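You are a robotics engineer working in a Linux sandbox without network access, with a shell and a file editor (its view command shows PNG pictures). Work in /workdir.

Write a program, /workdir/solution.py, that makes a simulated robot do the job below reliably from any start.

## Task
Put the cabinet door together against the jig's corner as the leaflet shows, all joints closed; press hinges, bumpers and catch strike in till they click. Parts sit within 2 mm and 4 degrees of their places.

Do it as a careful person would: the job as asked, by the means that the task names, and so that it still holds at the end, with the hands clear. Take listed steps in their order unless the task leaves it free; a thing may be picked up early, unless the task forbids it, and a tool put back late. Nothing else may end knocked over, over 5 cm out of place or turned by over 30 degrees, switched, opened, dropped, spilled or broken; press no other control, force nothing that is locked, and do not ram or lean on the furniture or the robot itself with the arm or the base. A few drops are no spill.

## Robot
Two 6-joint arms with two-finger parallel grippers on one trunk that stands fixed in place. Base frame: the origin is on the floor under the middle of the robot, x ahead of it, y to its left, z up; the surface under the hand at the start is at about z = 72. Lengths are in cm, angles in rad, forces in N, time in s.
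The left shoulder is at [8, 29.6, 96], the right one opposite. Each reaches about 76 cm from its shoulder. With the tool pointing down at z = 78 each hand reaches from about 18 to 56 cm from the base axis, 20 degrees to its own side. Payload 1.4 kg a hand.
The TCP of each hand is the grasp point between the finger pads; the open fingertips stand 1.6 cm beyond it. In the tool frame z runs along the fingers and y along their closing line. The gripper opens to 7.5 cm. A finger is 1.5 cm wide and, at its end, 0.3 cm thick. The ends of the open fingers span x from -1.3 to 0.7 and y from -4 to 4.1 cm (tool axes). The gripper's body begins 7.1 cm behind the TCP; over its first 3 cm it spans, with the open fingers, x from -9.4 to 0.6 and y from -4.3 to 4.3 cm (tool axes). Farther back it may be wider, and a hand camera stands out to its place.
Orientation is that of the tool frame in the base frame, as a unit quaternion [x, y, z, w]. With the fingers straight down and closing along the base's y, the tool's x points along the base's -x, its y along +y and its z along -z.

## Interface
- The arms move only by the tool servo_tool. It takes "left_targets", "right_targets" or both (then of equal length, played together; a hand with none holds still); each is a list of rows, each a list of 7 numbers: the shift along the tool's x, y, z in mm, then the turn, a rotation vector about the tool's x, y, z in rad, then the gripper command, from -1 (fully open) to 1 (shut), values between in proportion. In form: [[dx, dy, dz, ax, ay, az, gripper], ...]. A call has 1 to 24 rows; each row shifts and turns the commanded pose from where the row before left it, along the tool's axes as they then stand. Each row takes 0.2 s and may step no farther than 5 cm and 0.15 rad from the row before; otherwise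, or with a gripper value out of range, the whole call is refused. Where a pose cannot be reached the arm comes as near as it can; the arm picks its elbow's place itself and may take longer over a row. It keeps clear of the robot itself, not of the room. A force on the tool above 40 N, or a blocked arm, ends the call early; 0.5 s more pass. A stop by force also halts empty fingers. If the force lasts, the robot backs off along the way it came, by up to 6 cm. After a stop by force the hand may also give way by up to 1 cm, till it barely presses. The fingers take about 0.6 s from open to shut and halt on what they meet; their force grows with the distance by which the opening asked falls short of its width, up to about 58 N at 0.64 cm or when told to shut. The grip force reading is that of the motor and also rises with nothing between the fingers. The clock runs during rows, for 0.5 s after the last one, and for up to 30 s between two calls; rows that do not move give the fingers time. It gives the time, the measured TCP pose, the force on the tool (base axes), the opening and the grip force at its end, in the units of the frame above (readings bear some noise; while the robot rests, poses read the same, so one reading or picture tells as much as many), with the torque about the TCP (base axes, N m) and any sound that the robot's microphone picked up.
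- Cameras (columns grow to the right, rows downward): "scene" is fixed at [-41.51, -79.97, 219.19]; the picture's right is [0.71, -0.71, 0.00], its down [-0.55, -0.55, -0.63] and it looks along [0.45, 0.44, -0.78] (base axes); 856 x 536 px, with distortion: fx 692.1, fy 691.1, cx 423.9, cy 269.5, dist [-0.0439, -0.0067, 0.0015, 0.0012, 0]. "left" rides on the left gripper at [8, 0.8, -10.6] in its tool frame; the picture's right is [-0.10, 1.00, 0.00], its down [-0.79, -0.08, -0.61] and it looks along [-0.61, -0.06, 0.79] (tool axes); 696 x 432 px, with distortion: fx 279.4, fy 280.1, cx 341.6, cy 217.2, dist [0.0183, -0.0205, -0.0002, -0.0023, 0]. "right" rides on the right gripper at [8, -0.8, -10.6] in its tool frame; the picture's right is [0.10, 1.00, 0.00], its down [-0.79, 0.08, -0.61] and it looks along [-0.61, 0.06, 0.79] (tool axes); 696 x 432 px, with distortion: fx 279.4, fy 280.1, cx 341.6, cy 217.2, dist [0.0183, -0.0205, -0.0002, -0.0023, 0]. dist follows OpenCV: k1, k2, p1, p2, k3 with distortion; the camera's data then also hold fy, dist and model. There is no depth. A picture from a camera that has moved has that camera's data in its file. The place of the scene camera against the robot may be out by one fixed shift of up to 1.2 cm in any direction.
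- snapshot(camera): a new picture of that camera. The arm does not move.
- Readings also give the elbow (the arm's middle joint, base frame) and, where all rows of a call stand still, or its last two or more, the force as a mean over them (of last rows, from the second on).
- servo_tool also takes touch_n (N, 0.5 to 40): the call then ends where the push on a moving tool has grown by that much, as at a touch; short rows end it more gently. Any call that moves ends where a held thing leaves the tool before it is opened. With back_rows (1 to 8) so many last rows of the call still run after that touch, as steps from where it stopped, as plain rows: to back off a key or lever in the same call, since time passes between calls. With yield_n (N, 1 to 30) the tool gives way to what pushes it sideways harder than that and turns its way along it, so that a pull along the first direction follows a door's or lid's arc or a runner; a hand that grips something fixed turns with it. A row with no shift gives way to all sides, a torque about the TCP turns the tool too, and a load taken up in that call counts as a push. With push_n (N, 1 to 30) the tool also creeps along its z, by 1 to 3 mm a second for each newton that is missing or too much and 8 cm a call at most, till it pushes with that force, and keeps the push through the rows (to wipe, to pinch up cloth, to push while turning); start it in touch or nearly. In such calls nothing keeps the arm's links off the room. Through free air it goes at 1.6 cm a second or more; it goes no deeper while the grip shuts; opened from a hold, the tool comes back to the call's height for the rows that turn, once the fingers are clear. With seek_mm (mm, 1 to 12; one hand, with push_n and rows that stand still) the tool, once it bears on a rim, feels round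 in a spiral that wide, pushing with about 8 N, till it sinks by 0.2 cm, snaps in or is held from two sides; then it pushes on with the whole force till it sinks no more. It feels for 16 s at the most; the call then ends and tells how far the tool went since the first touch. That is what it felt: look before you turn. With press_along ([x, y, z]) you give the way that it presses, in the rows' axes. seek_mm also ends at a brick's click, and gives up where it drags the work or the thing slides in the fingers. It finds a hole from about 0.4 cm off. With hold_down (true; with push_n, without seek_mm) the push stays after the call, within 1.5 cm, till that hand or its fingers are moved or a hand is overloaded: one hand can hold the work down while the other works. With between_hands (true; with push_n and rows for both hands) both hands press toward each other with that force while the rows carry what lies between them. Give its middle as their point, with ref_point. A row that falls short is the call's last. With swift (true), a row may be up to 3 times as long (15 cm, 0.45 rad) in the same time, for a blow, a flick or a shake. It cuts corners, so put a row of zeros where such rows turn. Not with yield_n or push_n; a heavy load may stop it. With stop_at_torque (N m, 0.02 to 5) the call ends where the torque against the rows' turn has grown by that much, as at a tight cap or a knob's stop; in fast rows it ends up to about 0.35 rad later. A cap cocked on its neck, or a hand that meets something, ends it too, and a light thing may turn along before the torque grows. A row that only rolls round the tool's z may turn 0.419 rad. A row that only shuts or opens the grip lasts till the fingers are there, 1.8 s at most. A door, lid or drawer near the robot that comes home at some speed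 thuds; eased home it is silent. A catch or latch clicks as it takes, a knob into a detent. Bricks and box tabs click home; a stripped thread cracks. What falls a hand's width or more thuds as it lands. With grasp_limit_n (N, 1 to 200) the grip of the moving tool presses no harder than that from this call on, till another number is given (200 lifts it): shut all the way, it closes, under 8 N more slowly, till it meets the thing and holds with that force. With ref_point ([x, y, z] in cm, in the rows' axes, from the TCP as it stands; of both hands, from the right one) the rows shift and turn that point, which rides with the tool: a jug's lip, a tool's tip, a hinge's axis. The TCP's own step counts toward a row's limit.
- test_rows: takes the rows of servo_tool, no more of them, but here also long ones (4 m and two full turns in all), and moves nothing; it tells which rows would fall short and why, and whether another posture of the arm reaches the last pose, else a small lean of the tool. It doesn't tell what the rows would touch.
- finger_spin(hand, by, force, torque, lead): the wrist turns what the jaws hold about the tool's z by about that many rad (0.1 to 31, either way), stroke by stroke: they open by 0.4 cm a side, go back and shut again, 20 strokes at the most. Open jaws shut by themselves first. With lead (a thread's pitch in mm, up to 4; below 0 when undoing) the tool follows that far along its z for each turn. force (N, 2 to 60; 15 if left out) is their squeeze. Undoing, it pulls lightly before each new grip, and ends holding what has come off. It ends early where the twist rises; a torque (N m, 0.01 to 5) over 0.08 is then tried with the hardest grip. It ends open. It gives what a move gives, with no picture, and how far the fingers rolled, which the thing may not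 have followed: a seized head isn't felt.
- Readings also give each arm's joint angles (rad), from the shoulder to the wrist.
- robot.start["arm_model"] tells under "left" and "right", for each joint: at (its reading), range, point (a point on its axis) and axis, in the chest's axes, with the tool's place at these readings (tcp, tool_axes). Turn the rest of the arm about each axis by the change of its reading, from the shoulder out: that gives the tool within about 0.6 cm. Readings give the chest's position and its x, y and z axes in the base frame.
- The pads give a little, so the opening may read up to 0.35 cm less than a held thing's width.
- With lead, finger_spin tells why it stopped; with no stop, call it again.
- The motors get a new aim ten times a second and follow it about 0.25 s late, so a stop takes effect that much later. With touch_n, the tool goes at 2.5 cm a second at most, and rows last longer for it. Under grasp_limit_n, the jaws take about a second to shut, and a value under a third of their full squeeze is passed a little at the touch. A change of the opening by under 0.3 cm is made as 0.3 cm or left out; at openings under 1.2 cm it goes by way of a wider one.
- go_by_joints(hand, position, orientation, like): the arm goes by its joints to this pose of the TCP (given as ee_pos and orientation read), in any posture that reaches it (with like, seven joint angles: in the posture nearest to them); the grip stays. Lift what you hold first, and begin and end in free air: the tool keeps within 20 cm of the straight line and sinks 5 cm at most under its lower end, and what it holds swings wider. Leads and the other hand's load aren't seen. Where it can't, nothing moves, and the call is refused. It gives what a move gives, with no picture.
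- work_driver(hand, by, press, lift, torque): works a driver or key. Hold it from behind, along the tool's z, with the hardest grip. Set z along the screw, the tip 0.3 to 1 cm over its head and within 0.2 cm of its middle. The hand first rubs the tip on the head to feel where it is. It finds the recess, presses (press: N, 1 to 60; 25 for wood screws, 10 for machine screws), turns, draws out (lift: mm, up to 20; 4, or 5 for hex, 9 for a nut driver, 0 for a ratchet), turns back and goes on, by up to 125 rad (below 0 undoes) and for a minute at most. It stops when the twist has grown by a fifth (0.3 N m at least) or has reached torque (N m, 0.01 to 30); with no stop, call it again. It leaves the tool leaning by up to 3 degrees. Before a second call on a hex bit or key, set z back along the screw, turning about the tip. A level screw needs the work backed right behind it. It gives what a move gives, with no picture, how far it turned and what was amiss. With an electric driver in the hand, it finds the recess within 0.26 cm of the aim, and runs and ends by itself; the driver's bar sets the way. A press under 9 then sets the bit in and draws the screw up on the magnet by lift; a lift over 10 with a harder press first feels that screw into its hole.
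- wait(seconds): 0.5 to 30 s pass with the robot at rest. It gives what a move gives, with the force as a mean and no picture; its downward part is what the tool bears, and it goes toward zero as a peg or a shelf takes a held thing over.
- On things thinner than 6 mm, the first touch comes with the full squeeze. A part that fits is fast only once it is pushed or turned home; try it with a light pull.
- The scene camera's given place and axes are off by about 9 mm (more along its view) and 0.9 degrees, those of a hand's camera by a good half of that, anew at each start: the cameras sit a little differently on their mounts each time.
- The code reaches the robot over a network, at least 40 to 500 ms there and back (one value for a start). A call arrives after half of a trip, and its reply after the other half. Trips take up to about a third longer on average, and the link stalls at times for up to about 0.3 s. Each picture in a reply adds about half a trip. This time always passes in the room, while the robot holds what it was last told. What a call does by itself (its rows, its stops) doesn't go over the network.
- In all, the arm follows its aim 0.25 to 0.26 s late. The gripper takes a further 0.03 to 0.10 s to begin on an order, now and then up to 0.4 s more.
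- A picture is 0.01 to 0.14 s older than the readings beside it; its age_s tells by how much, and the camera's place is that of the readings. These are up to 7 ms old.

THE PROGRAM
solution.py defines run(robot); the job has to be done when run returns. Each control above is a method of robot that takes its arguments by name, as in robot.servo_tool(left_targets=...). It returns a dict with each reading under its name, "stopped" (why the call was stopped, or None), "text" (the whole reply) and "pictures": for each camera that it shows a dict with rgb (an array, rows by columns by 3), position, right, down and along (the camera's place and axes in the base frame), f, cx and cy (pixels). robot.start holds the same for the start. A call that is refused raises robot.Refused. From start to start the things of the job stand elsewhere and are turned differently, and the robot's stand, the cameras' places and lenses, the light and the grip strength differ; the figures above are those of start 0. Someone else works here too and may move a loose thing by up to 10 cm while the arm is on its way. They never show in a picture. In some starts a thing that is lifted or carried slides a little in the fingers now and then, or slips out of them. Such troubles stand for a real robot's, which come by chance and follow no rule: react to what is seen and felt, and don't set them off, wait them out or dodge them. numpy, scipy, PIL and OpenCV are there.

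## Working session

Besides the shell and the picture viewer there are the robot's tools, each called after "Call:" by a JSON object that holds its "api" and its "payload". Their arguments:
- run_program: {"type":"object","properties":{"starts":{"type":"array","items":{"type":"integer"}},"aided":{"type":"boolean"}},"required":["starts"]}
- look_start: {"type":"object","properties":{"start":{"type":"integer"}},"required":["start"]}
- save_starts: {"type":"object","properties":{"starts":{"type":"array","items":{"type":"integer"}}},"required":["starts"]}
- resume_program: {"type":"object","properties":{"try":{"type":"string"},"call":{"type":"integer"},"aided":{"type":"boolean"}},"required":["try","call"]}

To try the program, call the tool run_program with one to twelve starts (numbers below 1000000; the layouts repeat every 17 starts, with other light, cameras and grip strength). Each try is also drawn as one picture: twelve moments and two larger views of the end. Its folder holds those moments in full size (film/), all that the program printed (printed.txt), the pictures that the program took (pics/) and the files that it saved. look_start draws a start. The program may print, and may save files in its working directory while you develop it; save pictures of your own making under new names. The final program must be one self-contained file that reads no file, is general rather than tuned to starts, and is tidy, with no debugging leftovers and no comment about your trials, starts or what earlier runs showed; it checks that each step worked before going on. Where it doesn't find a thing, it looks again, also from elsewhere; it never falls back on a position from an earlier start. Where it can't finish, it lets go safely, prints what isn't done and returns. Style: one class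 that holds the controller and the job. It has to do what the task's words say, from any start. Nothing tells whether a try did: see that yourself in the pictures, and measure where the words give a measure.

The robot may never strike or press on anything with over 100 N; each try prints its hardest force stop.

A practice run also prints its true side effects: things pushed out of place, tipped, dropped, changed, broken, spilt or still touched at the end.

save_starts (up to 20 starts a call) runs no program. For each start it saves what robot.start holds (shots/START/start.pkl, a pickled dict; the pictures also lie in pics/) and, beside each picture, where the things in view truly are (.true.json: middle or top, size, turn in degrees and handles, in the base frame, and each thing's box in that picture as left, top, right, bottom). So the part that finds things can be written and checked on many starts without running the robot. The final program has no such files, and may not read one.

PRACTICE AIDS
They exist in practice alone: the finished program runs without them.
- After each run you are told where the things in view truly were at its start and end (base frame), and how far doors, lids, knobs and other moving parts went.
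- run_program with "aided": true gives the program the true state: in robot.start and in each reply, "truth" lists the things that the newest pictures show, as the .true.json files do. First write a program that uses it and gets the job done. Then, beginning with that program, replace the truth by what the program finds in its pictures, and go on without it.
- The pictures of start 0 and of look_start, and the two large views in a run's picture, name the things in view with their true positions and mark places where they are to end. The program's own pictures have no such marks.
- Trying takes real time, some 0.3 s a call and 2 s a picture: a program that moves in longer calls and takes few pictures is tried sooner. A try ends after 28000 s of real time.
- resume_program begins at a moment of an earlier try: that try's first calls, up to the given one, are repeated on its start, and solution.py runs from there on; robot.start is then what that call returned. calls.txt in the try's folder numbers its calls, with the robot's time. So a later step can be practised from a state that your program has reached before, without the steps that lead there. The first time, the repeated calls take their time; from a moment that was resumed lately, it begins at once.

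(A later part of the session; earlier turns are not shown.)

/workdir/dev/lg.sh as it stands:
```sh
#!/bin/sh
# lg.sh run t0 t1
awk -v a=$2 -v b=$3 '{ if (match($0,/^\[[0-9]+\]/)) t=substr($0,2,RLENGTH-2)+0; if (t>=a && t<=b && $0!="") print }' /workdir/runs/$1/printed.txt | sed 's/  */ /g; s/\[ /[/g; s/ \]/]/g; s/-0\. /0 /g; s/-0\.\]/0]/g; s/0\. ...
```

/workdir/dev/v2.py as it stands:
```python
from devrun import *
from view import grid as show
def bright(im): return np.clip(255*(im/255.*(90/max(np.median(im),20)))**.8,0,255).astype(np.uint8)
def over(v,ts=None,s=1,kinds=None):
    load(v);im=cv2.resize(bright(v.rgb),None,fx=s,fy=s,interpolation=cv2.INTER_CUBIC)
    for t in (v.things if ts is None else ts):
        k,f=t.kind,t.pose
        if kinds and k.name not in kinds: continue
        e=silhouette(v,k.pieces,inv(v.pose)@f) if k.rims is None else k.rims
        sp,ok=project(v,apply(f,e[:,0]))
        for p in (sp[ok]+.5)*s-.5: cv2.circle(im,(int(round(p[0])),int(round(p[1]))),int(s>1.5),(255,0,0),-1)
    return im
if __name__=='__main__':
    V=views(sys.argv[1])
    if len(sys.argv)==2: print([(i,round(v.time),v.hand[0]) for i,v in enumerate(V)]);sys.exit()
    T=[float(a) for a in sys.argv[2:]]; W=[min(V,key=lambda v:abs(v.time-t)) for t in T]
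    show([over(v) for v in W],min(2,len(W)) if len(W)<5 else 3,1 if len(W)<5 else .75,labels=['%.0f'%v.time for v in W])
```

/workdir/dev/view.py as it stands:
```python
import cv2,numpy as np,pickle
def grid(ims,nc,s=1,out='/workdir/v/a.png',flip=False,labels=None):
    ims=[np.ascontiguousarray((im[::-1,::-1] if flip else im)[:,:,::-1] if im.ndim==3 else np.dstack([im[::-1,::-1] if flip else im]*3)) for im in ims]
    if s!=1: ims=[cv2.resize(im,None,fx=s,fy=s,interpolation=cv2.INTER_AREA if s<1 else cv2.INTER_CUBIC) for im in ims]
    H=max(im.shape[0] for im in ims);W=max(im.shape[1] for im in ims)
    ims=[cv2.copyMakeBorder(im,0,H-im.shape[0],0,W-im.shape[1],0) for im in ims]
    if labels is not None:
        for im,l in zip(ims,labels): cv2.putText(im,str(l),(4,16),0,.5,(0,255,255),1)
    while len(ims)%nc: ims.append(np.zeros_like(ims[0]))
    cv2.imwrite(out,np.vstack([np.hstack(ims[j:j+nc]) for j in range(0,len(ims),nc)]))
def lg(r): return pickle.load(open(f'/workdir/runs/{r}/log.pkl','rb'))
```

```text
[1972]  push hinge stile [0. 1. 0.] right cost 3.0 tool [ 0. -0. -1.] [-0.  1. -0.] aside 0 travel 0.10
[1986]  pushed [ 0.13  0.08  0.14  0.    0.   -0.  ]
[1991]   anchor 0.90 [ 0.2   0.12 -0.12  0.24  0.07  0.24]
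[1991]   fit hinge stile 0.82 0.82 [-0.06 -0.01  0.    0.    0.    0.01] [ -2.88 -14.01   0.95]
[1991]  push catch stile [0. 1. 0.] right cost 2.8 tool [-0.35  0.09 -0.93] [-0.48  0.84  0.26] aside 0 travel -0.02
[2006]  pushed [ 0.09  0.08 -0.13  0.   -0.   -0.  ]
[2011]   anchor 0.93 [ 0.04  0.11  0.03 -0.1  -0.05  0.03]
[2011]   fit catch stile 0.9 0.9 [ 0.04 -0.05  0.    0.    0.   -0.01] [-20.19 -14.03   0.95]
[2011]  push catch stile [1. 0. 0.] right cost 5.6 tool [ 0.25 -0.07 -0.97] [-0.26 -0.97 -0.  ] aside 0 travel -0.06
[2031]  pushed [-0.    0.09  0.23 -0.   -0.    0.  ]
[2037]   anchor 0.71 [-0.   -0.02 -0.06 -0.03 -0.03  0.02]
[2037]   fit catch stile 0.66 0.66 [ 0.15 -0.01  0.    0.    0.    0.  ] [-20.04 -14.04   0.95]
[2046]   anchor 0.87 [ 0.06  0.16  0.1  -0.01  0.69 -0.27]
[2046]   anchor 0.57 [ 0.04 -0.06  0.07 -0.18  0.26 -0.14]
[2046]   fit rail 0.61 0.61 [ 0.18 -0.01  0.    0.    0.    0.01] [-11.32 -25.61   0.95]
[2046] SEATED hinge stile [-0.13 -0.01  0.    0.    0.    0.32]
[2046] SEATED hinge stile [-0.13 -0.01  0.    0.    0.    0.32]
[2046] SEATED rail [ 0.18 -0.01  0.    0.    0.    0.33]
[2046] SEATED rail [ 0.18 -0.01  0.    0.    0.    0.33]
[2046] SEATED catch stile [ 0.21 -0.04  0.    0.    0.   -0.06]
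[2046] SEATED catch stile [ 0.21 -0.04  0.    0.    0.   -0.06]
The door is together, and its hardware has clicked in.
CHECKPOINT end call 1210 t 2048.4
  cpu 154 rss 448








































END cpu 154 wall 4450 home hcrrppphhbbc

start 158: the program ran to its end; ended at 2697 s after 1420 calls; force stops 0; side effects: none; picture: runs/048_start158/film.png
truly, at the start (base frame, cm): hinge stile middle [34.5, 45.0, 72.9], turned 0.0 degrees; catch stile middle [31.2, 36.0, 72.9], turned 177.0 degrees; door rail middle [31.5, 55.8, 72.9], turned -94.0 degrees; door rail middle [50.1, 54.7, 72.9], turned 79.0 degrees; door plank middle [29.8, -7.5, 73.2], turned 4.0 degrees; door plank middle [31.9, -15.3, 73.2], turned -4.0 degrees; door plank middle [32.9, -24.9, 73.2], turned 2.0 degrees; cup hinge middle [52.6, -30.9, 73.1], turned -86.0 degrees; cup hinge middle [56.7, -16.1, 73.1], turned -161.0 degrees; press-in bumper middle [40.5, 12.1, 73.3], turned -69.0 degrees; catch strike middle [24.3, -34.4, 72.9], turned 96.0 degrees; press-in bumper middle [47.0, -16.0, 72.7], turned 165.0 degrees; cabinet leg middle [45.2, -34.8, 75.7], turned -90.0 degrees; cabinet leg middle [45.2, -41.2, 75.7], turned -90.0 degrees; leg socket middle [36.5, -43.5, 74.0], turned -82.0 degrees; cabinet leg middle [45.2, -47.6, 75.7], turned -90.0 degrees
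truly, at the end (base frame, cm): hinge stile middle [44.0, 15.0, 73.5], turned -90.0 degrees; catch stile middle [26.5, 15.0, 73.5], turned -90.0 degrees; door rail middle [35.2, 26.5, 73.5], turned -90.0 degrees; door rail middle [35.2, 3.5, 73.5], turned 90.0 degrees; door plank middle [35.2, 15.1, 73.5], turned -89.0 degrees; door plank middle [30.8, 15.1, 73.5], turned -89.0 degrees; door plank middle [39.7, 15.0, 73.5], turned 90.0 degrees; cup hinge middle [44.5, 23.0, 77.3], turned -90.0 degrees; cup hinge middle [44.5, 7.0, 77.3], turned -90.0 degrees; press-in bumper middle [25.5, 3.5, 74.6], turned -84.0 degrees; catch strike middle [25.5, 15.0, 74.5], turned 0.0 degrees; press-in bumper middle [25.5, 26.5, 74.6], turned 66.0 degrees; leg socket middle [27.5, -52.5, 74.0], turned -85.0 degrees; leg socket middle [27.5, -43.5, 74.0], turned -97.0 degrees; leg socket middle [36.5, -52.5, 74.0], turned -93.0 degrees; leg socket middle [36.5, -43.5, 74.0], turned -82.0 degrees
] [-1.7, -1.5, 14.2]
[2547]  press 24 [-0.19 -0.36 -0.48] [-0.3, -1.1, 21.7]
[2549]  press 30 [-0.24 -0.69 -0.65] [0.3, 1.0, 27.1]
[2557]  press 6 [-0.19 -0.51 -0.47] [-0.1, -1.1, 4.0]
[2558]  press 12 [-0.17 -0.54 -0.47] [0.0, -0.7, 8.2]
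  [2560.0] TEXT heard: snap
[2560]  press 18 [-0.17 -0.51 -0.58] [2.0, 1.9, 14.4]
CHECKPOINT h5 call 1354 t 2565.8
  cpu 168 rss 304
[2587]   anchor 0.54 [ 0.04  0.18 -0.16  0.15  0.03 -0.1 ]
[2587]   anchor 0.39 [-0.16  0.02 -0.02 -0.13  0.01  0.3 ]
[2587]   consensus 0.49>0.56
[2587]   fit catch stile 0.56 0.49 [ 0.05 -0.01  0.    0.    0.   -0.01] [-20.06 -14.01   0.95]
[2587] SEATED catch stile [ 0.19 -0.01  0.    0.    0.   -0.35]
[2587] SEATED catch stile [ 0.19 -0.01  0.    0.    0.   -0.35]
[2587]  push hinge stile [0. 1. 0.] left cost 2.9 tool [ 0.26 -0.   -0.97] [-0.  1. -0.] aside 0 travel 0.00
[2611]  pushed [-0.12 -0.17 -0.22 -0.01 -0.   -0.  ]
[2617]   anchor 0.50 [ 0.01 -0.06  0.12 -0.16  0.02  0.03]
[2617]   fit hinge stile 0.83 0.83 [ 0.13  0.01  0.    0.    0.   -0.01] [ -2.62 -13.99   0.95]
[2617]  push catch stile [0. 1. 0.] left cost 4.0 tool [-0.26 -0.   -0.97] [-0.  1. -0.] aside 0 travel 0.01
[2639]  pushed [ 0.09 -0.22  0.01 -0.   -0.01 -0.  ]
[2645] restless 0.10198039027185639
[2646]   anchor 0.37 [ 0.08 -0.18  0.08 -0.01 -0.17 -0.05]
[2646]   fit catch stile 0.85 0.85 [-0.26  0.17  0.    0.    0.    0.01] [-20.32 -13.84   0.95]
[2646]  push catch stile [1. 0. 0.] left cost 5.2 tool [ 0.07 -0.25 -0.97] [-0.25  0.93 -0.26] aside 0 travel 0.07
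[2669]  pushed [-0.34 -0.23  0.01 -0.01  0.01 -0.01]
[2675]   anchor 0.36 [-0.13 -0.02  0.04  0.   -0.02  0.57]
[2675]   fit catch stile 0.73 0.73 [ 0.2  -0.14  0.    0.    0.   -0.01] [-20.12 -13.97   0.95]
[2688]   anchor 0.75 [-0.05 -0.05  0.06 -0.31 -0.07  0.35]
[2688]   anchor 0.77 [ 0.05 -0.1   0.04 -0.03 -0.2   0.17]
[2688]   fit rail 0.85 0.85 [-0.03  0.1   0.    0.    0.   -0.  ] [-11.53 -25.5    0.95]
[2688] SEATED hinge stile [ 0.13  0.01  0.    0.    0.   -0.6 ]
[2688] SEATED hinge stile [ 0.13  0.01  0.    0.    0.   -0.6 ]
[2688] SEATED rail [-0.03  0.1   0.    0.    0.   -0.28]
[2688] SEATED rail [-0.03  0.1   0.    0.    0.   -0.28]
[2688] SEATED catch stile [ 0.13  0.03  0.    0.    0.   -0.45]
[2688] SEATED catch stile [ 0.13  0.03  0.    0.    0.   -0.45]
The door is together, and its hardware has clicked in.
CHECKPOINT end call 1418 t 2690.0
  cpu 174 rss 304








































END cpu 175 wall 5668 home hcrphhbcbppr

start 159: the program ran to its end; ended at 2191 s after 1325 calls; force stops 0; side effects: none; picture: runs/048_start159/film.png
truly, at the start (base frame, cm): hinge stile middle [31.1, 29.3, 72.9], turned -179.0 degrees; catch stile middle [32.2, 19.9, 72.9], turned 3.0 degrees; door rail middle [31.8, 37.9, 72.9], turned -85.0 degrees; door rail middle [53.0, 33.6, 72.9], turned -26.0 degrees; door plank middle [31.7, -22.1, 73.2], turned 7.0 degrees; door plank middle [30.0, -30.8, 73.2], turned -1.0 degrees; door plank middle [31.8, -39.5, 73.2], turned 9.0 degrees; cup hinge middle [60.3, -46.0, 73.1], turned 62.0 degrees; cup hinge middle [53.6, -43.4, 73.1], turned 157.0 degrees; press-in bumper middle [46.5, -37.9, 72.7], turned -100.0 degrees; catch strike middle [28.3, -2.2, 73.5], turned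 -2.0 degrees; press-in bumper middle [58.5, -22.0, 72.7], turned -6.0 degrees; door leaflet middle [58.4, 2.5, 85.3], turned -90.0 degrees; cabinet leg middle [45.2, -49.8, 75.7], turned -90.0 degrees
truly, at the end (base frame, cm): hinge stile middle [44.0, 0.0, 73.5], turned -90.0 degrees; catch stile middle [26.5, 0.0, 73.5], turned -90.0 degrees; door rail middle [35.2, 11.5, 73.5], turned -90.0 degrees; door rail middle [35.2, -11.5, 73.5], turned 90.0 degrees; door plank middle [30.8, 0.1, 73.5], turned 90.0 degrees; door plank middle [39.7, 0.1, 73.5], turned 90.0 degrees; door plank middle [35.3, 0.1, 73.5], turned 90.0 degrees; cup hinge middle [44.5, 8.0, 77.3], turned -90.0 degrees; cup hinge middle [44.5, -8.0, 77.3], turned -90.0 degrees; press-in bumper middle [25.5, -11.5, 74.6], turned -32.0 degrees; catch strike middle [25.5, 0.0, 74.5], turned -20.0 degrees; press-in bumper middle [25.5, 11.5, 74.6], turned 108.0 degrees; leg socket middle [27.5, -58.5, 74.0], turned -97.0 degrees; leg socket middle [36.5, -58.5, 74.0], turned -82.0 degrees; cabinet leg middle [45.2, -49.8, 75.7], turned -90.0 degrees; leg socket middle [27.5, -67.5, 74.0], turned -85.0 degrees
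0.    0.  ] [-21.29 -25.3    1.87]
[2076]  press 6 [0.04 0.07 0.32] [0.0, -1.3, 11.4]
  [2077.4] TEXT heard: snap
[2077]  press 12 [-0.01  0.09  0.2 ] [1.2, 0.2, 15.1]
CHECKPOINT h5 call 1263 t 2082.1
  cpu 160 rss 357
[2093]   anchor 0.93 [-0.09  0.06 -0.08 -0.26 -0.02  0.02]
[2093]   anchor 0.94 [ 0.    0.    0.17  0.04  0.12 -0.1 ]
[2093]   fit catch stile 0.9 0.9 [-0.05 -0.12  0.    0.    0.    0.  ] [-20.26 -13.97   0.95]
[2093] SEATED catch stile [-0.01  0.03  0.    0.    0.   -0.01]
[2093] SEATED catch stile [-0.01  0.03  0.    0.    0.   -0.01]
[2093]  push hinge stile [0. 1. 0.] right cost 3.2 tool [ 0.18  0.18 -0.97] [-0.71  0.71 -0.  ] aside 0 travel 0.00
[2110]  pushed [ 0.14  0.14  0.15  0.   -0.01  0.  ]
[2115]   anchor 0.91 [ 0.07  0.03 -0.09  0.01 -0.11  0.03]
[2115]   fit hinge stile 0.9 0.9 [-0.01 -0.01  0.    0.    0.    0.  ] [ -2.76 -14.01   0.95]
[2115]  push catch stile [0. 1. 0.] right cost 2.7 tool [-0.35  0.09 -0.93] [-0.48  0.84  0.26] aside 0 travel -0.03
[2129]  pushed [ 0.03  0.06  0.09  0.    0.   -0.  ]
[2134]   anchor 0.92 [-0.03  0.07  0.06 -0.09  0.01 -0.03]
[2134]   fit catch stile 0.9 0.9 [-0.02 -0.07  0.    0.    0.    0.  ] [-20.28 -14.04   0.95]
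[2134]  push catch stile [1. 0. 0.] left cost 10.9 tool [ 0.   -0.5  -0.87] [-0.    0.87 -0.5 ] aside 0 travel 0.03
[2156]  pushed [-0.14 -0.11  0.14 -0.    0.01  0.  ]
[2162]   anchor 0.70 [ 0.05 -0.02  0.06  0.08 -0.07  0.41]
[2162]   fit catch stile 0.86 0.86 [-0.05 -0.45  0.    0.    0.   -0.01] [-20.33 -14.48   0.95]
[2174]   anchor 0.92 [-0.11  0.07  0.02 -0.2  -0.11 -0.13]
[2174]   anchor 0.96 [-0.12  0.13 -0.04  0.19  0.13 -0.19]
[2174]   fit rail 0.95 0.95 [-0.04  0.04  0.    0.    0.    0.  ] [-11.54 -25.56   0.95]
[2174] SEATED hinge stile [-0.01 -0.01  0.    0.    0.    0.16]
[2174] SEATED hinge stile [-0.01 -0.01  0.    0.    0.    0.16]
[2174] SEATED rail [-0.04  0.04  0.    0.    0.    0.12]
[2174] SEATED rail [-0.04  0.04  0.    0.    0.    0.12]
[2174] SEATED catch stile [-0.08 -0.48  0.    0.    0.   -0.27]
[2184]   anchor 0.82 [-0.03  0.08 -0.04 -0.11 -0.15 -0.09]
[2184]   anchor 0.92 [-0.05  0.    0.06 -0.02  0.02 -0.03]
[2184]   fit catch stile 0.97 0.97 [0.11 0.47 0.   0.   0.   0.  ] [-20.22 -14.01   0.95]
[2184] SEATED catch stile [ 0.03 -0.01  0.    0.    0.   -0.01]
The door is together, and its hardware has clicked in.
CHECKPOINT end call 1323 t 2185.5
  cpu 167 rss 357








































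END cpu 168 wall 4739 home crrppphhbbch
```

```bash
cd /workdir/dev; grep -n "FAILED\|CHECKPOINT\|heard" ../runs/048_start154/printed.txt | cut -c1-160 | head -60; echo; grep -n "FAILED\|CHECKPOINT\|heard\|SEATED" ../runs/048_start155/printed.txt | cut -c1-160 | uniq -f1 | head -70
```

```text
27:CHECKPOINT cal call 93 t 202.2
52:CHECKPOINT clear call 128 t 275.1
79:CHECKPOINT b1 call 202 t 431.4
104:CHECKPOINT b2 call 255 t 538.7
132:CHECKPOINT b3 call 309 t 651.4
165:CHECKPOINT b4 call 369 t 774.4
199:CHECKPOINT b5 call 447 t 921.7
239:CHECKPOINT b6 call 562 t 1155.4
265:CHECKPOINT b7 call 623 t 1288.0
295:  [1412.1] TEXT heard: snap
297:CHECKPOINT h1 call 682 t 1420.0
341:[1657] FAILED RuntimeError("the hinge isn't in its hole")
366:[1935] FAILED RuntimeError('no hinge is seen')
409:[2417] FAILED RuntimeError('no hinge is seen')
429:[2622] FAILED RuntimeError('no hinge is seen')
450:[2841] FAILED RuntimeError('no hinge is seen')
471:[3061] FAILED RuntimeError('no hinge is seen')
473:CHECKPOINT x call 1405 t 3064.4
488:CHECKPOINT end call 1406 t 3065.9

27:CHECKPOINT cal call 93 t 170.8
62:CHECKPOINT clear call 157 t 288.7
87:[409] SEATED hinge stile [-0.01 -0.06  0.    0.    0.    0.14]
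89:CHECKPOINT b1 call 221 t 410.4
112:[496] SEATED rail [-0.13  0.03  0.    0.    0.   -0.03]
114:CHECKPOINT b2 call 272 t 497.4
141:[594] SEATED plank [-0.02 -0.06  0.    0.    0.   -0.54]
143:CHECKPOINT b3 call 330 t 595.7
167:[684] SEATED plank [-0.18 -0.09  0.    0.    0.   -0.7 ]
169:CHECKPOINT b4 call 383 t 685.4
203:[803] SEATED plank [-0.1   0.11  0.    0.    0.    0.09]
205:CHECKPOINT b5 call 457 t 804.6
226:[877] FAILED RuntimeError('the rail has slipped out')
283:[1077] SEATED rail [0.01 0.11 0.   0.   0.   1.13]
285:CHECKPOINT b6 call 619 t 1079.5
306:[1177] SEATED catch stile [ 0.02  0.27  0.    0.    0.   -0.08]
308:CHECKPOINT b7 call 674 t 1179.0
337:  [1290.9] TEXT heard: snap
339:CHECKPOINT h1 call 738 t 1298.5
374:  [1455.1] TEXT heard: snap | stopped in row 3 (right hand): the arm was blocked (hand on something outside); the commanded pose is now the measured one
377:CHECKPOINT h2 call 834 t 1461.7
403:  [1560.9] TEXT heard: snap
405:CHECKPOINT h3 call 900 t 1566.4
440:  [1721.3] TEXT heard: snap
442:CHECKPOINT h4 call 993 t 1727.0
501:[1995] FAILED RuntimeError('the bumper has slipped out')
514:[2086] FAILED RuntimeError("the fingers don't get round the bumper")
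548:  [2236.6] TEXT heard: snap
550:CHECKPOINT h5 call 1271 t 2241.8
555:[2251] SEATED catch stile [-0.78 -0.81  0.    0.    0.   -0.54]
559:[2260] SEATED catch stile [-0.78 -0.81  0.    0.    0.   -0.53]
588:[2400] SEATED hinge stile [-0.21 -0.26  0.    0.    0.    0.87]
590:[2400] SEATED rail [-0.03 -0.03  0.    0.    0.    0.85]
592:[2400] SEATED catch stile [-0.11 -0.08  0.    0.    0.    0.62]
595:CHECKPOINT end call 1359 t 2401.8
```

```bash
cd /workdir/dev; for r in ../runs/048_start15*; do echo $r; grep -h "FAILED\|slid on\| high \|TURNED\|pop" $r/printed.txt | cut -c1-140 | head -12; done
```

```text
../runs/048_start150
[713]  slid on [ 0.13  0.16 -0.05  0.01 -0.01 -0.  ]
../runs/048_start151
[680]  slid on [-0.01 -0.15 -0.31 -0.    0.    0.  ]
[1736] FAILED RuntimeError("the bumper doesn't go into its hole")
../runs/048_start152
[739]  slid on [ 0.08  0.12  0.27  0.01 -0.01  0.  ]
../runs/048_start153
[683]  slid on [-0.12  0.1  -0.23  0.   -0.   -0.  ]
../runs/048_start154
[838]  slid on [-0.05 -0.11  0.2  -0.   -0.    0.  ]
[1657] FAILED RuntimeError("the hinge isn't in its hole")
[1935] FAILED RuntimeError('no hinge is seen')
[2417] FAILED RuntimeError('no hinge is seen')
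[2622] FAILED RuntimeError('no hinge is seen')
[2841] FAILED RuntimeError('no hinge is seen')
[3061] FAILED RuntimeError('no hinge is seen')
../runs/048_start155
[725]  slid on [-0.04  0.14  0.2   0.   -0.   -0.  ]
[877] FAILED RuntimeError('the rail has slipped out')
[921] FAILED RuntimeError('the rail has slipped out')
[1995] FAILED RuntimeError('the bumper has slipped out')
[2086] FAILED RuntimeError("the fingers don't get round the bumper")
../runs/048_start156
[690]  slid on [-0.03  0.12  0.34 -0.    0.    0.  ]
../runs/048_start157
[833]  slid on [ 0.1  -0.02  0.11 -0.01  0.   -0.  ]
../runs/048_start158
[663] FAILED RuntimeError('the fingers missed the plank')
[697] FAILED RuntimeError('the fingers missed the plank')
[738] FAILED RuntimeError('the fingers missed the plank')
[894] FAILED RuntimeError("the plank doesn't lie flat")
[1130]  slid on [-0.   -0.1  -0.12 -0.   -0.    0.  ]
[1231] TURNED ROUND rail
[1255] FAILED RuntimeError('the rail has slipped out')
../runs/048_start159
[839]  slid on [ 0.11  0.12 -0.26 -0.    0.01 -0.  ]
```

```bash
cd /workdir/dev; sh lg.sh 048_start154 1420 1940 175 | grep -v restless; echo ------; sh lg.sh 048_start155 1730 2402 175 | grep -v "restless\|anchor"
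```

```text
[1420] plan hinge r 39.4 = 1.6+1.8+1.2+34.8 stage [-14. -55.4 1.3] -0.3 z [0.08 -0.14 -0.99] [0.11 0.07 -0.99] cam -0.2 -0.1 w 1.7 1.9 
[1434] fit hinge 0.97 0.9 [0.15 0.02 0.02 0.1 0.05 0] [-0.5 -55.06 1.65]
[1453] closed 1.73 [0 0.02 -0.13 0 0 0]
[1457] fit hinge 1.01 0.83 [0.08 -0.18 0.02 0.02 0.01 0.] [-0.51 -55.18 5.26]
[1457] in hand 1.72 [1.44 0.01 4.71]
[1465] fit hinge 0.92 0.83 [0.04 0.03 -0.04 -0.01 0.02 0.] [-14.21 -55.33 3.97]
[1465] in hand 1.72 [1.4 0.01 4.78]
[1479] put [-0.03 0.09 0.69 0.01 0.01 0]
 [1482.4] TEXT stopped in row 2 (right hand): the force on the tool passed its limit at 40 N (the readings are from after the stop); the commanded pose is now the measured one
[1482] STOPPED stopped in row 2 (right hand): the force on the tool passed its limit at 40 N (the readings are from after the stop); the commanded pose is now the measured one
[1486] plan hinge r 26.2 = 5.3+1.8+2.2+16.9 stage [-4. -37. 0.6] 1.0 z [0.61 0.35 -0.71] [0 0.87 -0.5] cam -0.7 0.9 w 1.7 2.8 
[1495] fit hinge 0.75 0.76 [-0.15 0 0.4 0 0.01 -0.02] [-14.18 -55.3 1.66]
[1510] closed 1.72 [-0.03 -0.03 -0.02 0 0 0.]
[1514] fit hinge 0.48 0.65 [0.07 0.04 -0.04 -0.01 0.01 0.] [-14.29 -55.24 5.44]
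[1514] in hand 1.72 [1.32 0 5.15]
[1525] fit hinge 0.73 0.9 [0.02 0.02 0.17 0.01 0 0] [-4.15 -37.13 3.56]
[1525] in hand 1.72 [1.29 -0.01 4.99]
[1535] put [0.39 0.08 0.37 0.01 -0.01 0]
[1541] plan hinge r 8.6 = 3.5+1.0+4.1+0.0 GOAL [-2.2 -22.2 1.9] 1.0 z [0 -0.5 -0.87] [0.5 0 -0.87] cam -0.5 -0.5 w 1.7 2.8 
[1551] fit hinge 1.01 0.84 [0 0.05 0.25 -0.03 0.01 0] [-3.6 -36.87 0.85]
[1570] closed 1.72 [0.03 0.12 -0.04 0 0.01 0]
[1574] fit hinge 0.83 0.77 [-0.03 0.14 -0.04 0.01 0 0.] [-3.71 -37.14 4.52]
[1574] in hand 1.72 [0.16 0 4.74]
[1582] fit hinge 0.06 0.35 [0.47 -0.01 -0.59 0 -0.15 0] [-1.89 -22.4 4.22]
[1582] in hand 1.72 [0.16 0 4.74]
[1598] fit hinge stile 0.88 0.88 [-0.07 0.27 -0.36 0 0.02 0.] [-2.82 -13.96 0.59]
[1598] fit hinge 0.38 0.56 [0.33 0 0 0 0 0.] [-2.19 -22.22 2.76]
[1598] sticks out 5.935747361258105
[1598] at [0.07 -0.27 0.] way [0.97 0.26 0.] turn [0.79 -2.56 -0.01]
[1605] touched 0 [0.09 0.05 -0.2] 0.20
[1610] swept [0.16 -0.09 -0.29] 0.29
[1612] wiggled 3.5 [0.68 0.05 -0.49] 0.49
[1614] wiggled 5 [1.31 0.11 -0.87] 0.87
[1616] press 6 [0.33 0.02 -0.08] [1.3, -0.1, 11.1]
[1618] press 9 [0.43 0.02 -0.16] [0.3, -1.2, 14.4]
[1619] press 13 [0.46 0.02 -0.12] [2.4, 0.3, 18.1]
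 [1621.2] TEXT stopped in row 3 (right hand): the arm was blocked; the commanded pose is now the measured one
[1621] STOPPED stopped in row 3 (right hand): the arm was blocked; the commanded pose is now the measured one
[1622] press 16 [0.52 -0.09 0.01] [-3.2, -2.3, -0.2]
[1628] fingertips 1 [0.34 0 -0.94] 5.8
[1637] fit hinge 0.13 0.19 [0.26 -0.1 0.02 0 0 0.] [-1.99 -22.34 1.92]
[1657] fit hinge 0.23 0.13 [-0.04 -0.06 0.35 0 0 0.] [-2.29 -22.3 2.25]
[1657] FAILED RuntimeError("the hinge isn't in its hole")
[1668] again hinge 0.21 [-1.95 -22.28 1.6]
[1668] find hinge 0.34 [-2.12 -22.08 3.89] [0.1 0.97 -0.23]
[1682] close 0.27 [-3.06 -20.75 3.61] [0.06 -0.95 -0.3]
[1682] find hinge 0.33 [-2.44 -21.04 4.01] [0.1 0.98 -0.16]
[1693] close 0.3 [-1.94 -21.31 3.92] [-0.34 -0.9 -0.27]
[1693] find hinge 0.31 [-2.71 -21.89 3.56] [-0.33 -0.92 -0.21]
[1705] close 0.3 [-2.46 -21.96 3.18] [-0.07 0.02 1.]
[1705] find hinge 0.18 [-4.08 -22.25 3.69] [-0.52 -0.8 -0.29]
[1763] find hinge 0.43 [-2.31 -21.85 3.65] [0.97 -0.14 -0.21]
[1778] close 0.33 [-1.66 -22.15 4.08] [0.06 0.97 -0.23]
[1778] find hinge 0.36 [-2.45 -21.5 3.65] [0.97 -0.05 -0.22]
[1789] close 0.3 [-2.85 -20.99 4.] [0.25 -0.9 -0.36]
[1789] find hinge 0.31 [-2.44 -21.13 4.33] [-0.51 -0.83 -0.23]
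[1801] close 0.31 [-2.58 -21.82 3.51] [-0.32 -0.9 -0.3]
[1801] find hinge 0.18 [-15.22 -2.97 3.84] [0.91 0.25 -0.31]
[1857] find hinge 0.49 [-29.07 -28.15 1.2] [-0.52 -0.81 -0.27]
[1873] close 0.31 [-32.56 -30.86 -0.02] [-0.01 -0.02 1.]
[1873] find hinge 0.44 [-28.03 -15.96 1.28] [-0.15 -0.96 -0.25]
[1886] close 0.32 [-32.42 -20.8 0.4] [0.01 -0.05 1.]
[1886] find hinge 0.41 [4.41 32.02 1.29] [0.99 0.04 -0.15]
[1906] close 0.32 [8.91 36.2 0.22] [0 0.01 1.]
[1906] find hinge 0.36 [-2.55 -21.93 3.79] [0.95 -0.21 -0.22]
[1935] close 0.28 [-1.76 -22.19 3.03] [-0.03 -0.06 1.]
[1935] FAILED RuntimeError('no hinge is seen')
------
[1752] fit bumper 0.79 0.6 [-0.01 -0.22 0 0 0 -0.31] [17.15 -39.56 0.1]
[1752] plan bumper r 51.2 = 19.6+1.1+2.6+27.8 stage [-14. -18.6 1.9] 0.0 z [0.7 0.1 -0.71] [-0.35 0.61 -0.71] cam -0.7 -0.7 w 1.4 1.9 SKEW -50
[1765] fit bumper 0.74 0.69 [0.07 0.09 0 0 0 -0.01] [17.22 -39.47 0.1]
[1785] ground -0.21470265818924616
[1786] fit bumper 0.8 0.66 [0.47 0.01 -0.03 0 0 0.04] [17.69 -39.46 -0.14]
[1806] closed 1.4 [0.21 0.03 -0.29 0 -0.02 0.01]
[1810] fit bumper 0.81 0.62 [-0.03 -0.01 -0.21 0 0 0] [17.8 -39.5 2.34]
[1810] in hand 1.4 [0.82 0 1.69]
[1820] fit bumper 0.8 0.68 [0.01 0.01 0.02 0 0 0] [-13.45 -18.65 4.35]
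[1820] in hand 1.4 [0.8 0.02 1.7]
[1828] put [0.19 0 0.16 0 -0.01 0]
[1848] again bumper 0.69 [-13.69 -18.21 1.91]
[1848] plan bumper r 20.0 = 2.8+2.1+15.1+0.0 GOAL [-21.3 -25.7 2.3] 1.0 z [-0.3 0.53 -0.79] [0 0.79 -0.61] cam 0.6 -0.8 w 1.4 1.1 
[1857] fit bumper 0.51 0.36 [0.08 0.03 0 0 0 0.05] [-13.61 -18.18 1.92]
[1866] again bumper 0.75 [-13.68 -18.21 1.88]
[1870] fit bumper 0.48 0.3 [0.05 -0.02 0 0 0 -0.01] [-13.63 -18.23 1.88]
[1888] ground 0.32049215086477845
[1890] fit bumper 0.38 0.29 [0.02 0.01 -0.01 0 0 -0.04] [-13.62 -18.23 2.23]
[1903] closed 1.4 [-0.09 -0.01 0 0 0.01 0.]
[1907] fit bumper 0.37 0.16 [-0.04 0.06 0.01 0 0 0] [-13.96 -18.28 5.97]
[1907] in hand 1.4 [1.22 0 1.23]
[1916] fit catch stile 0.6 0.6 [0.09 0.16 0 0 0 0.] [-20.24 -14.06 0.95]
[1920] fit bumper 0.54 0.32 [0.02 0 0.09 0 0 0] [-21.24 -25.85 5.39]
[1920] in hand 1.4 [1.23 -0.02 1.14]
[1927] fit catch stile 0.76 0.76 [-0.06 0.25 -0.02 -0.01 0 0] [-20.3 -13.81 0.93]
[1927] fit bumper 0.15 0.33 [0 -0.09 0 0 0 0.] [-21.29 -24.19 2.87]
[1927] sticks out 0.40912178798312215
[1927] at [1.16 0.3 0.] way [0.26 0.97 0.] turn [0.72 -0.1 0.28]
[1933] touched 0 [-0.14 -0.09 0.02] -0.02
[1937] swept [0.24 -0.16 -0.03] 0.03
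[1939] swept [0.86 -0.26 -0.04] 0.04
[1940] fit catch stile 0.74 0.74 [-0.09 0.29 -0.01 -0.01 0 0] [-20.33 -13.77 0.94]
[1940] at [0.83 -0.29 -0.04] way [0.26 0.97 0.] turn [0.54 -0.48 -0.13]
[1946] touched 0 [-0.1 0.06 0.] -0.00
[1950] swept [0.05 0.07 -0.06] 0.05
[1953] swept [0.59 -0.13 -0.07] 0.07
[1954] fit catch stile 0.72 0.72 [-0.06 0.31 -0.05 -0.01 0 0] [-20.3 -13.75 0.9]
[1954] at [0.58 -0.12 -0.03] way [0.26 0.97 0.] turn [0.4 0.09 -0.24]
[1960] touched 0.15 [-0.48 0.4 -0.15] 0.18
[1963] swept [-0.34 0.44 -0.19] 0.22
[1965] wiggled 3.5 [-0.34 0.48 -0.22] 0.25
[1967] wiggled 5 [-0.35 0.48 -0.2] 0.23
[1972] wiggled 6 [-0.37 0.46 -0.15] 0.18
[1975] wiggled 7 [-0.34 0.45 -0.18] 0.22
[1976] wiggled 7 [-0.32 0.55 -0.17] 0.21
[1979] wiggled 7 [-0.32 0.49 -0.17] 0.20
[1980] wiggled 7 [-0.26 0.55 -0.17] 0.21
[1982] wiggled 2.5 [-0.34 0.44 -0.15] 0.19
[1984] fit catch stile 0.63 0.63 [0.03 0.3 0 -0.01 0 0.] [-20.21 -13.76 0.95]
[1984] at [-0.35 0.56 -0.19] way [0.26 0.97 0.] turn [1.14 1.17 -0.55]
[1988] touched -0.15 [-0.53 0 -0.06] 0.06
[1992] swept [-0.04 -0.16 -0.09] 0.09
 [1993.9] TEXT stopped in row 4 (right hand): the held thing left the tool; the commanded pose is now the measured one
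[1994] STOPPED stopped in row 4 (right hand): the held thing left the tool; the commanded pose is now the measured one
[1995] swept [0.23 0.1 -0.69] 0.68
[1995] FAILED RuntimeError('the bumper has slipped out')
[1996] STOPPED None
[2022] again bumper 0.0 [-21.21 -24.93 2.17]
[2022] find bumper 0.72 [-25.71 -16.91 0.82] [0.2 -0.98 0.]
[2022] find bumper 0.68 [-25.67 -17.31 0.71] [-0.01 1. 0.]
[2022] find bumper 0.23 [-25.04 -19.44 0.75] [-0.47 0.88 0.]
[2022] find bumper 0.05 [-18.06 -21.62 2.63] [0.31 -0.95 0.]
[2022] plan bumper r 22.8 = 12.1+2.3+8.4+0.0 GOAL [-21.2 -25.6 2.3] 1.0 z [-0.14 0.69 -0.71] [-0.35 0.61 -0.71] cam -0.7 0.7 w 1.4 1.1 
[2042] fit bumper 0.57 0.59 [-0.15 0.08 0 0 0 0.09] [-25.85 -16.83 0.82]
[2054] again bumper 0.99 [-25.84 -17.02 0.99]
[2064] fit bumper 0.64 0.63 [0.09 -0.18 0 0 0 0.07] [-25.74 -17.19 0.99]
[2080] ground 1.4195361358774843
[2081] fit bumper 0.02 0.13 [-0.02 0.25 0 0 0 0.01] [-25.77 -16.94 2.24]
[2086] FAILED RuntimeError("the fingers don't get round the bumper")
[2099] OFF [-0.53 -1.04 -0.97 -0.04 0.02 0] True
[2113] again bumper 0.24 [-25.69 -17. 2.12]
[2113] find bumper 0.84 [-25.75 -17.03 0.65] [0.26 -0.96 0.]
[2113] find bumper 0.71 [-21.82 -3.06 2.4] [-0.48 -0.88 0.]
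[2113] find bumper 0.1 [-25.1 -24.28 0.71] [-0.46 0.89 0.]
[2113] find bumper 0.06 [-18.02 -21.74 2.6] [0.31 -0.95 0.]
[2113] plan bumper r 27.2 = 16.5+2.3+8.4+0.0 GOAL [-21.2 -25.6 2.3] 1.0 z [-0.19 0.68 -0.71] [-0.35 0.61 -0.71] cam -0.7 0.7 w 1.4 0.6 
[2132] fit bumper 0.63 0.55 [-0.2 0.56 0 0 0 -0.09] [-25.94 -16.46 0.7]
[2143] ground 0.09090404631013671
[2144] fit bumper 0.65 0.51 [0.03 0.01 -0.07 0 0 -0.03] [-25.92 -16.45 0.72]
[2157] closed 1.29 [0.02 0.08 0.04 0 0 0]
[2160] fit bumper 0.83 0.53 [-0.01 0 0 0 0 0.] [-25.79 -16.34 4.7]
[2160] in hand 1.26 [0.93 -0.01 1.51]
[2170] fit catch stile 0.16 0.16 [0.2 0.24 0 0 0 -0.04] [-20.04 -13.82 0.95]
[2179] fit catch stile 0.74 0.74 [-0.79 -0.86 0 0 0 -0.01] [-21.03 -14.91 0.95]
[2184] fit bumper 0.83 0.72 [0.02 -0.02 0 0 0 0] [-21.4 -25.6 5.11]
[2184] in hand 1.26 [0.9 -0.01 1.52]
[2191] fit catch stile 0.91 0.91 [0.06 0.09 -0.1 0 0 0.] [-20.97 -14.82 0.85]
[2191] fit bumper 0.86 0.52 [0.02 -0.04 0 0 0 0.] [-21.19 -27.46 2.75]
[2191] sticks out 0.21908179322144594
[2191] at [-0.87 -1.18 0.] way [0.26 0.97 0.] turn [1. -0.06 -0.44]
[2197] touched 0 [-0.35 -0.27 0.02] -0.02
[2201] swept [0.61 -0.19 0] 0.00
[2202] fit catch stile 0.94 0.94 [0.06 -0.03 -0.1 0 0 0.] [-20.97 -14.94 0.85]
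[2202] at [0.72 -0.17 0.01] way [0.26 0.97 0.] turn [0.9 -0.3 -0.3]
[2207] touched 0 [-0.23 0.06 0.03] -0.02
[2212] swept [0.34 -0.02 -0.2] 0.22
[2216] fingertips 1 [0.25 0.07 -0.97] 4.0
[2226] fit bumper 0.94 0.76 [0.33 0.31 -0.04 0 0 0.] [-21.85 -26.09 1.86]
[2235] press 6 [0.05 0.08 0.33] [-0.9, -0.5, 9.8]
 [2236.6] TEXT heard: snap
[2237] press 12 [-0.01 0.19 0.23] [-2.0, -0.2, 19.3]
CHECKPOINT h5 call 1271 t 2241.8
 cpu 165 rss 424
[2251] fit catch stile 0.95 0.95 [0 0.1 0 0 0 0.] [-21.03 -14.81 0.95]
[2251] SEATED catch stile [-0.78 -0.81 0 0 0 -0.54]
[2260] fit catch stile 0.97 0.97 [0 0 0 0 0 0.] [-21.03 -14.81 0.95]
[2260] SEATED catch stile [-0.78 -0.81 0 0 0 -0.53]
[2280] fit hinge stile 0.82 0.82 [0.02 -0.27 0 0 0 0.01] [-2.73 -14.29 0.95]
[2280] push hinge stile [0 1. 0.] right cost 5.3 tool [0.31 0.19 -0.93] [-0.93 0.25 -0.26] aside 0 travel 0.29
[2306] pushed [0.1 0.24 0.22 0 0 0.]
[2311] fit hinge stile 0.9 0.9 [-0.22 -0.26 0 0 0 0.01] [-2.96 -14.26 0.95]
[2311] push catch stile [0 1. 0.] right cost 2.6 tool [-0.07 0.25 -0.97] [-0.97 -0.26 0] aside 0 travel 0.81
[2326] pushed [-0.06 -0.02 0.13 0 0 0]
[2332] fit catch stile 0.75 0.75 [0.16 0.49 0 0 0 0.01] [-20.87 -13.54 0.95]
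[2332] push catch stile [1. 0 0.] right cost 5.0 tool [0.26 0.48 -0.84] [0 -0.87 -0.5] aside 0 travel 0.62
[2349] pushed [0.01 -0.1 -0.04 0 0.01 0.]
[2354] fit catch stile 0.49 0.49 [0.02 0.31 0 0 0 0.01] [-20.23 -13.23 0.95]
[2368] fit catch stile 0.97 0.97 [-0.11 -0.53 0 0 0 0.01] [-20.36 -14.08 0.95]
[2378] fit rail 0.65 0.65 [0 -0.46 0 0 0 0.01] [-11.5 -26.06 0.95]
[2378] push rail [0 1. 0.] right cost 2.9 tool [0.13 0.22 -0.97] [-0.87 0.5 0] aside 0 travel 0.46
[2393] short 0.31 [-0.06 -0.15 -0.01]
[2394] short 0.20 [0.01 -0.24 -0.09]
[2395] short -0.01 [0.21 -0.18 -0.17]
[2400] fit rail 0.87 0.87 [-0.03 -0.03 0 0 0 0.01] [-11.53 -25.63 0.95]
[2400] SEATED hinge stile [-0.21 -0.26 0 0 0 0.87]
[2400] SEATED hinge stile [-0.21 -0.26 0 0 0 0.87]
[2400] SEATED rail [-0.03 -0.03 0 0 0 0.85]
[2400] SEATED rail [-0.03 -0.03 0 0 0 0.85]
[2400] SEATED catch stile [-0.11 -0.08 0 0 0 0.62]
[2400] SEATED catch stile [-0.11 -0.08 0 0 0 0.62]
The door is together, and its hardware has clicked in.
CHECKPOINT end call 1359 t 2401.8
 cpu 176 rss 424
END cpu 176 wall 5281 home hcrppphhbcrb
```

```bash
cd /workdir/dev; python3 v2.py 048_start154 1574 1582 1598 1637 1650 1657; cp ../v/a.png ../v/b.png; python3 v2.py 048_start155 2064 2081 2113 2251 2368 2400
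```

```text
(no output)
```

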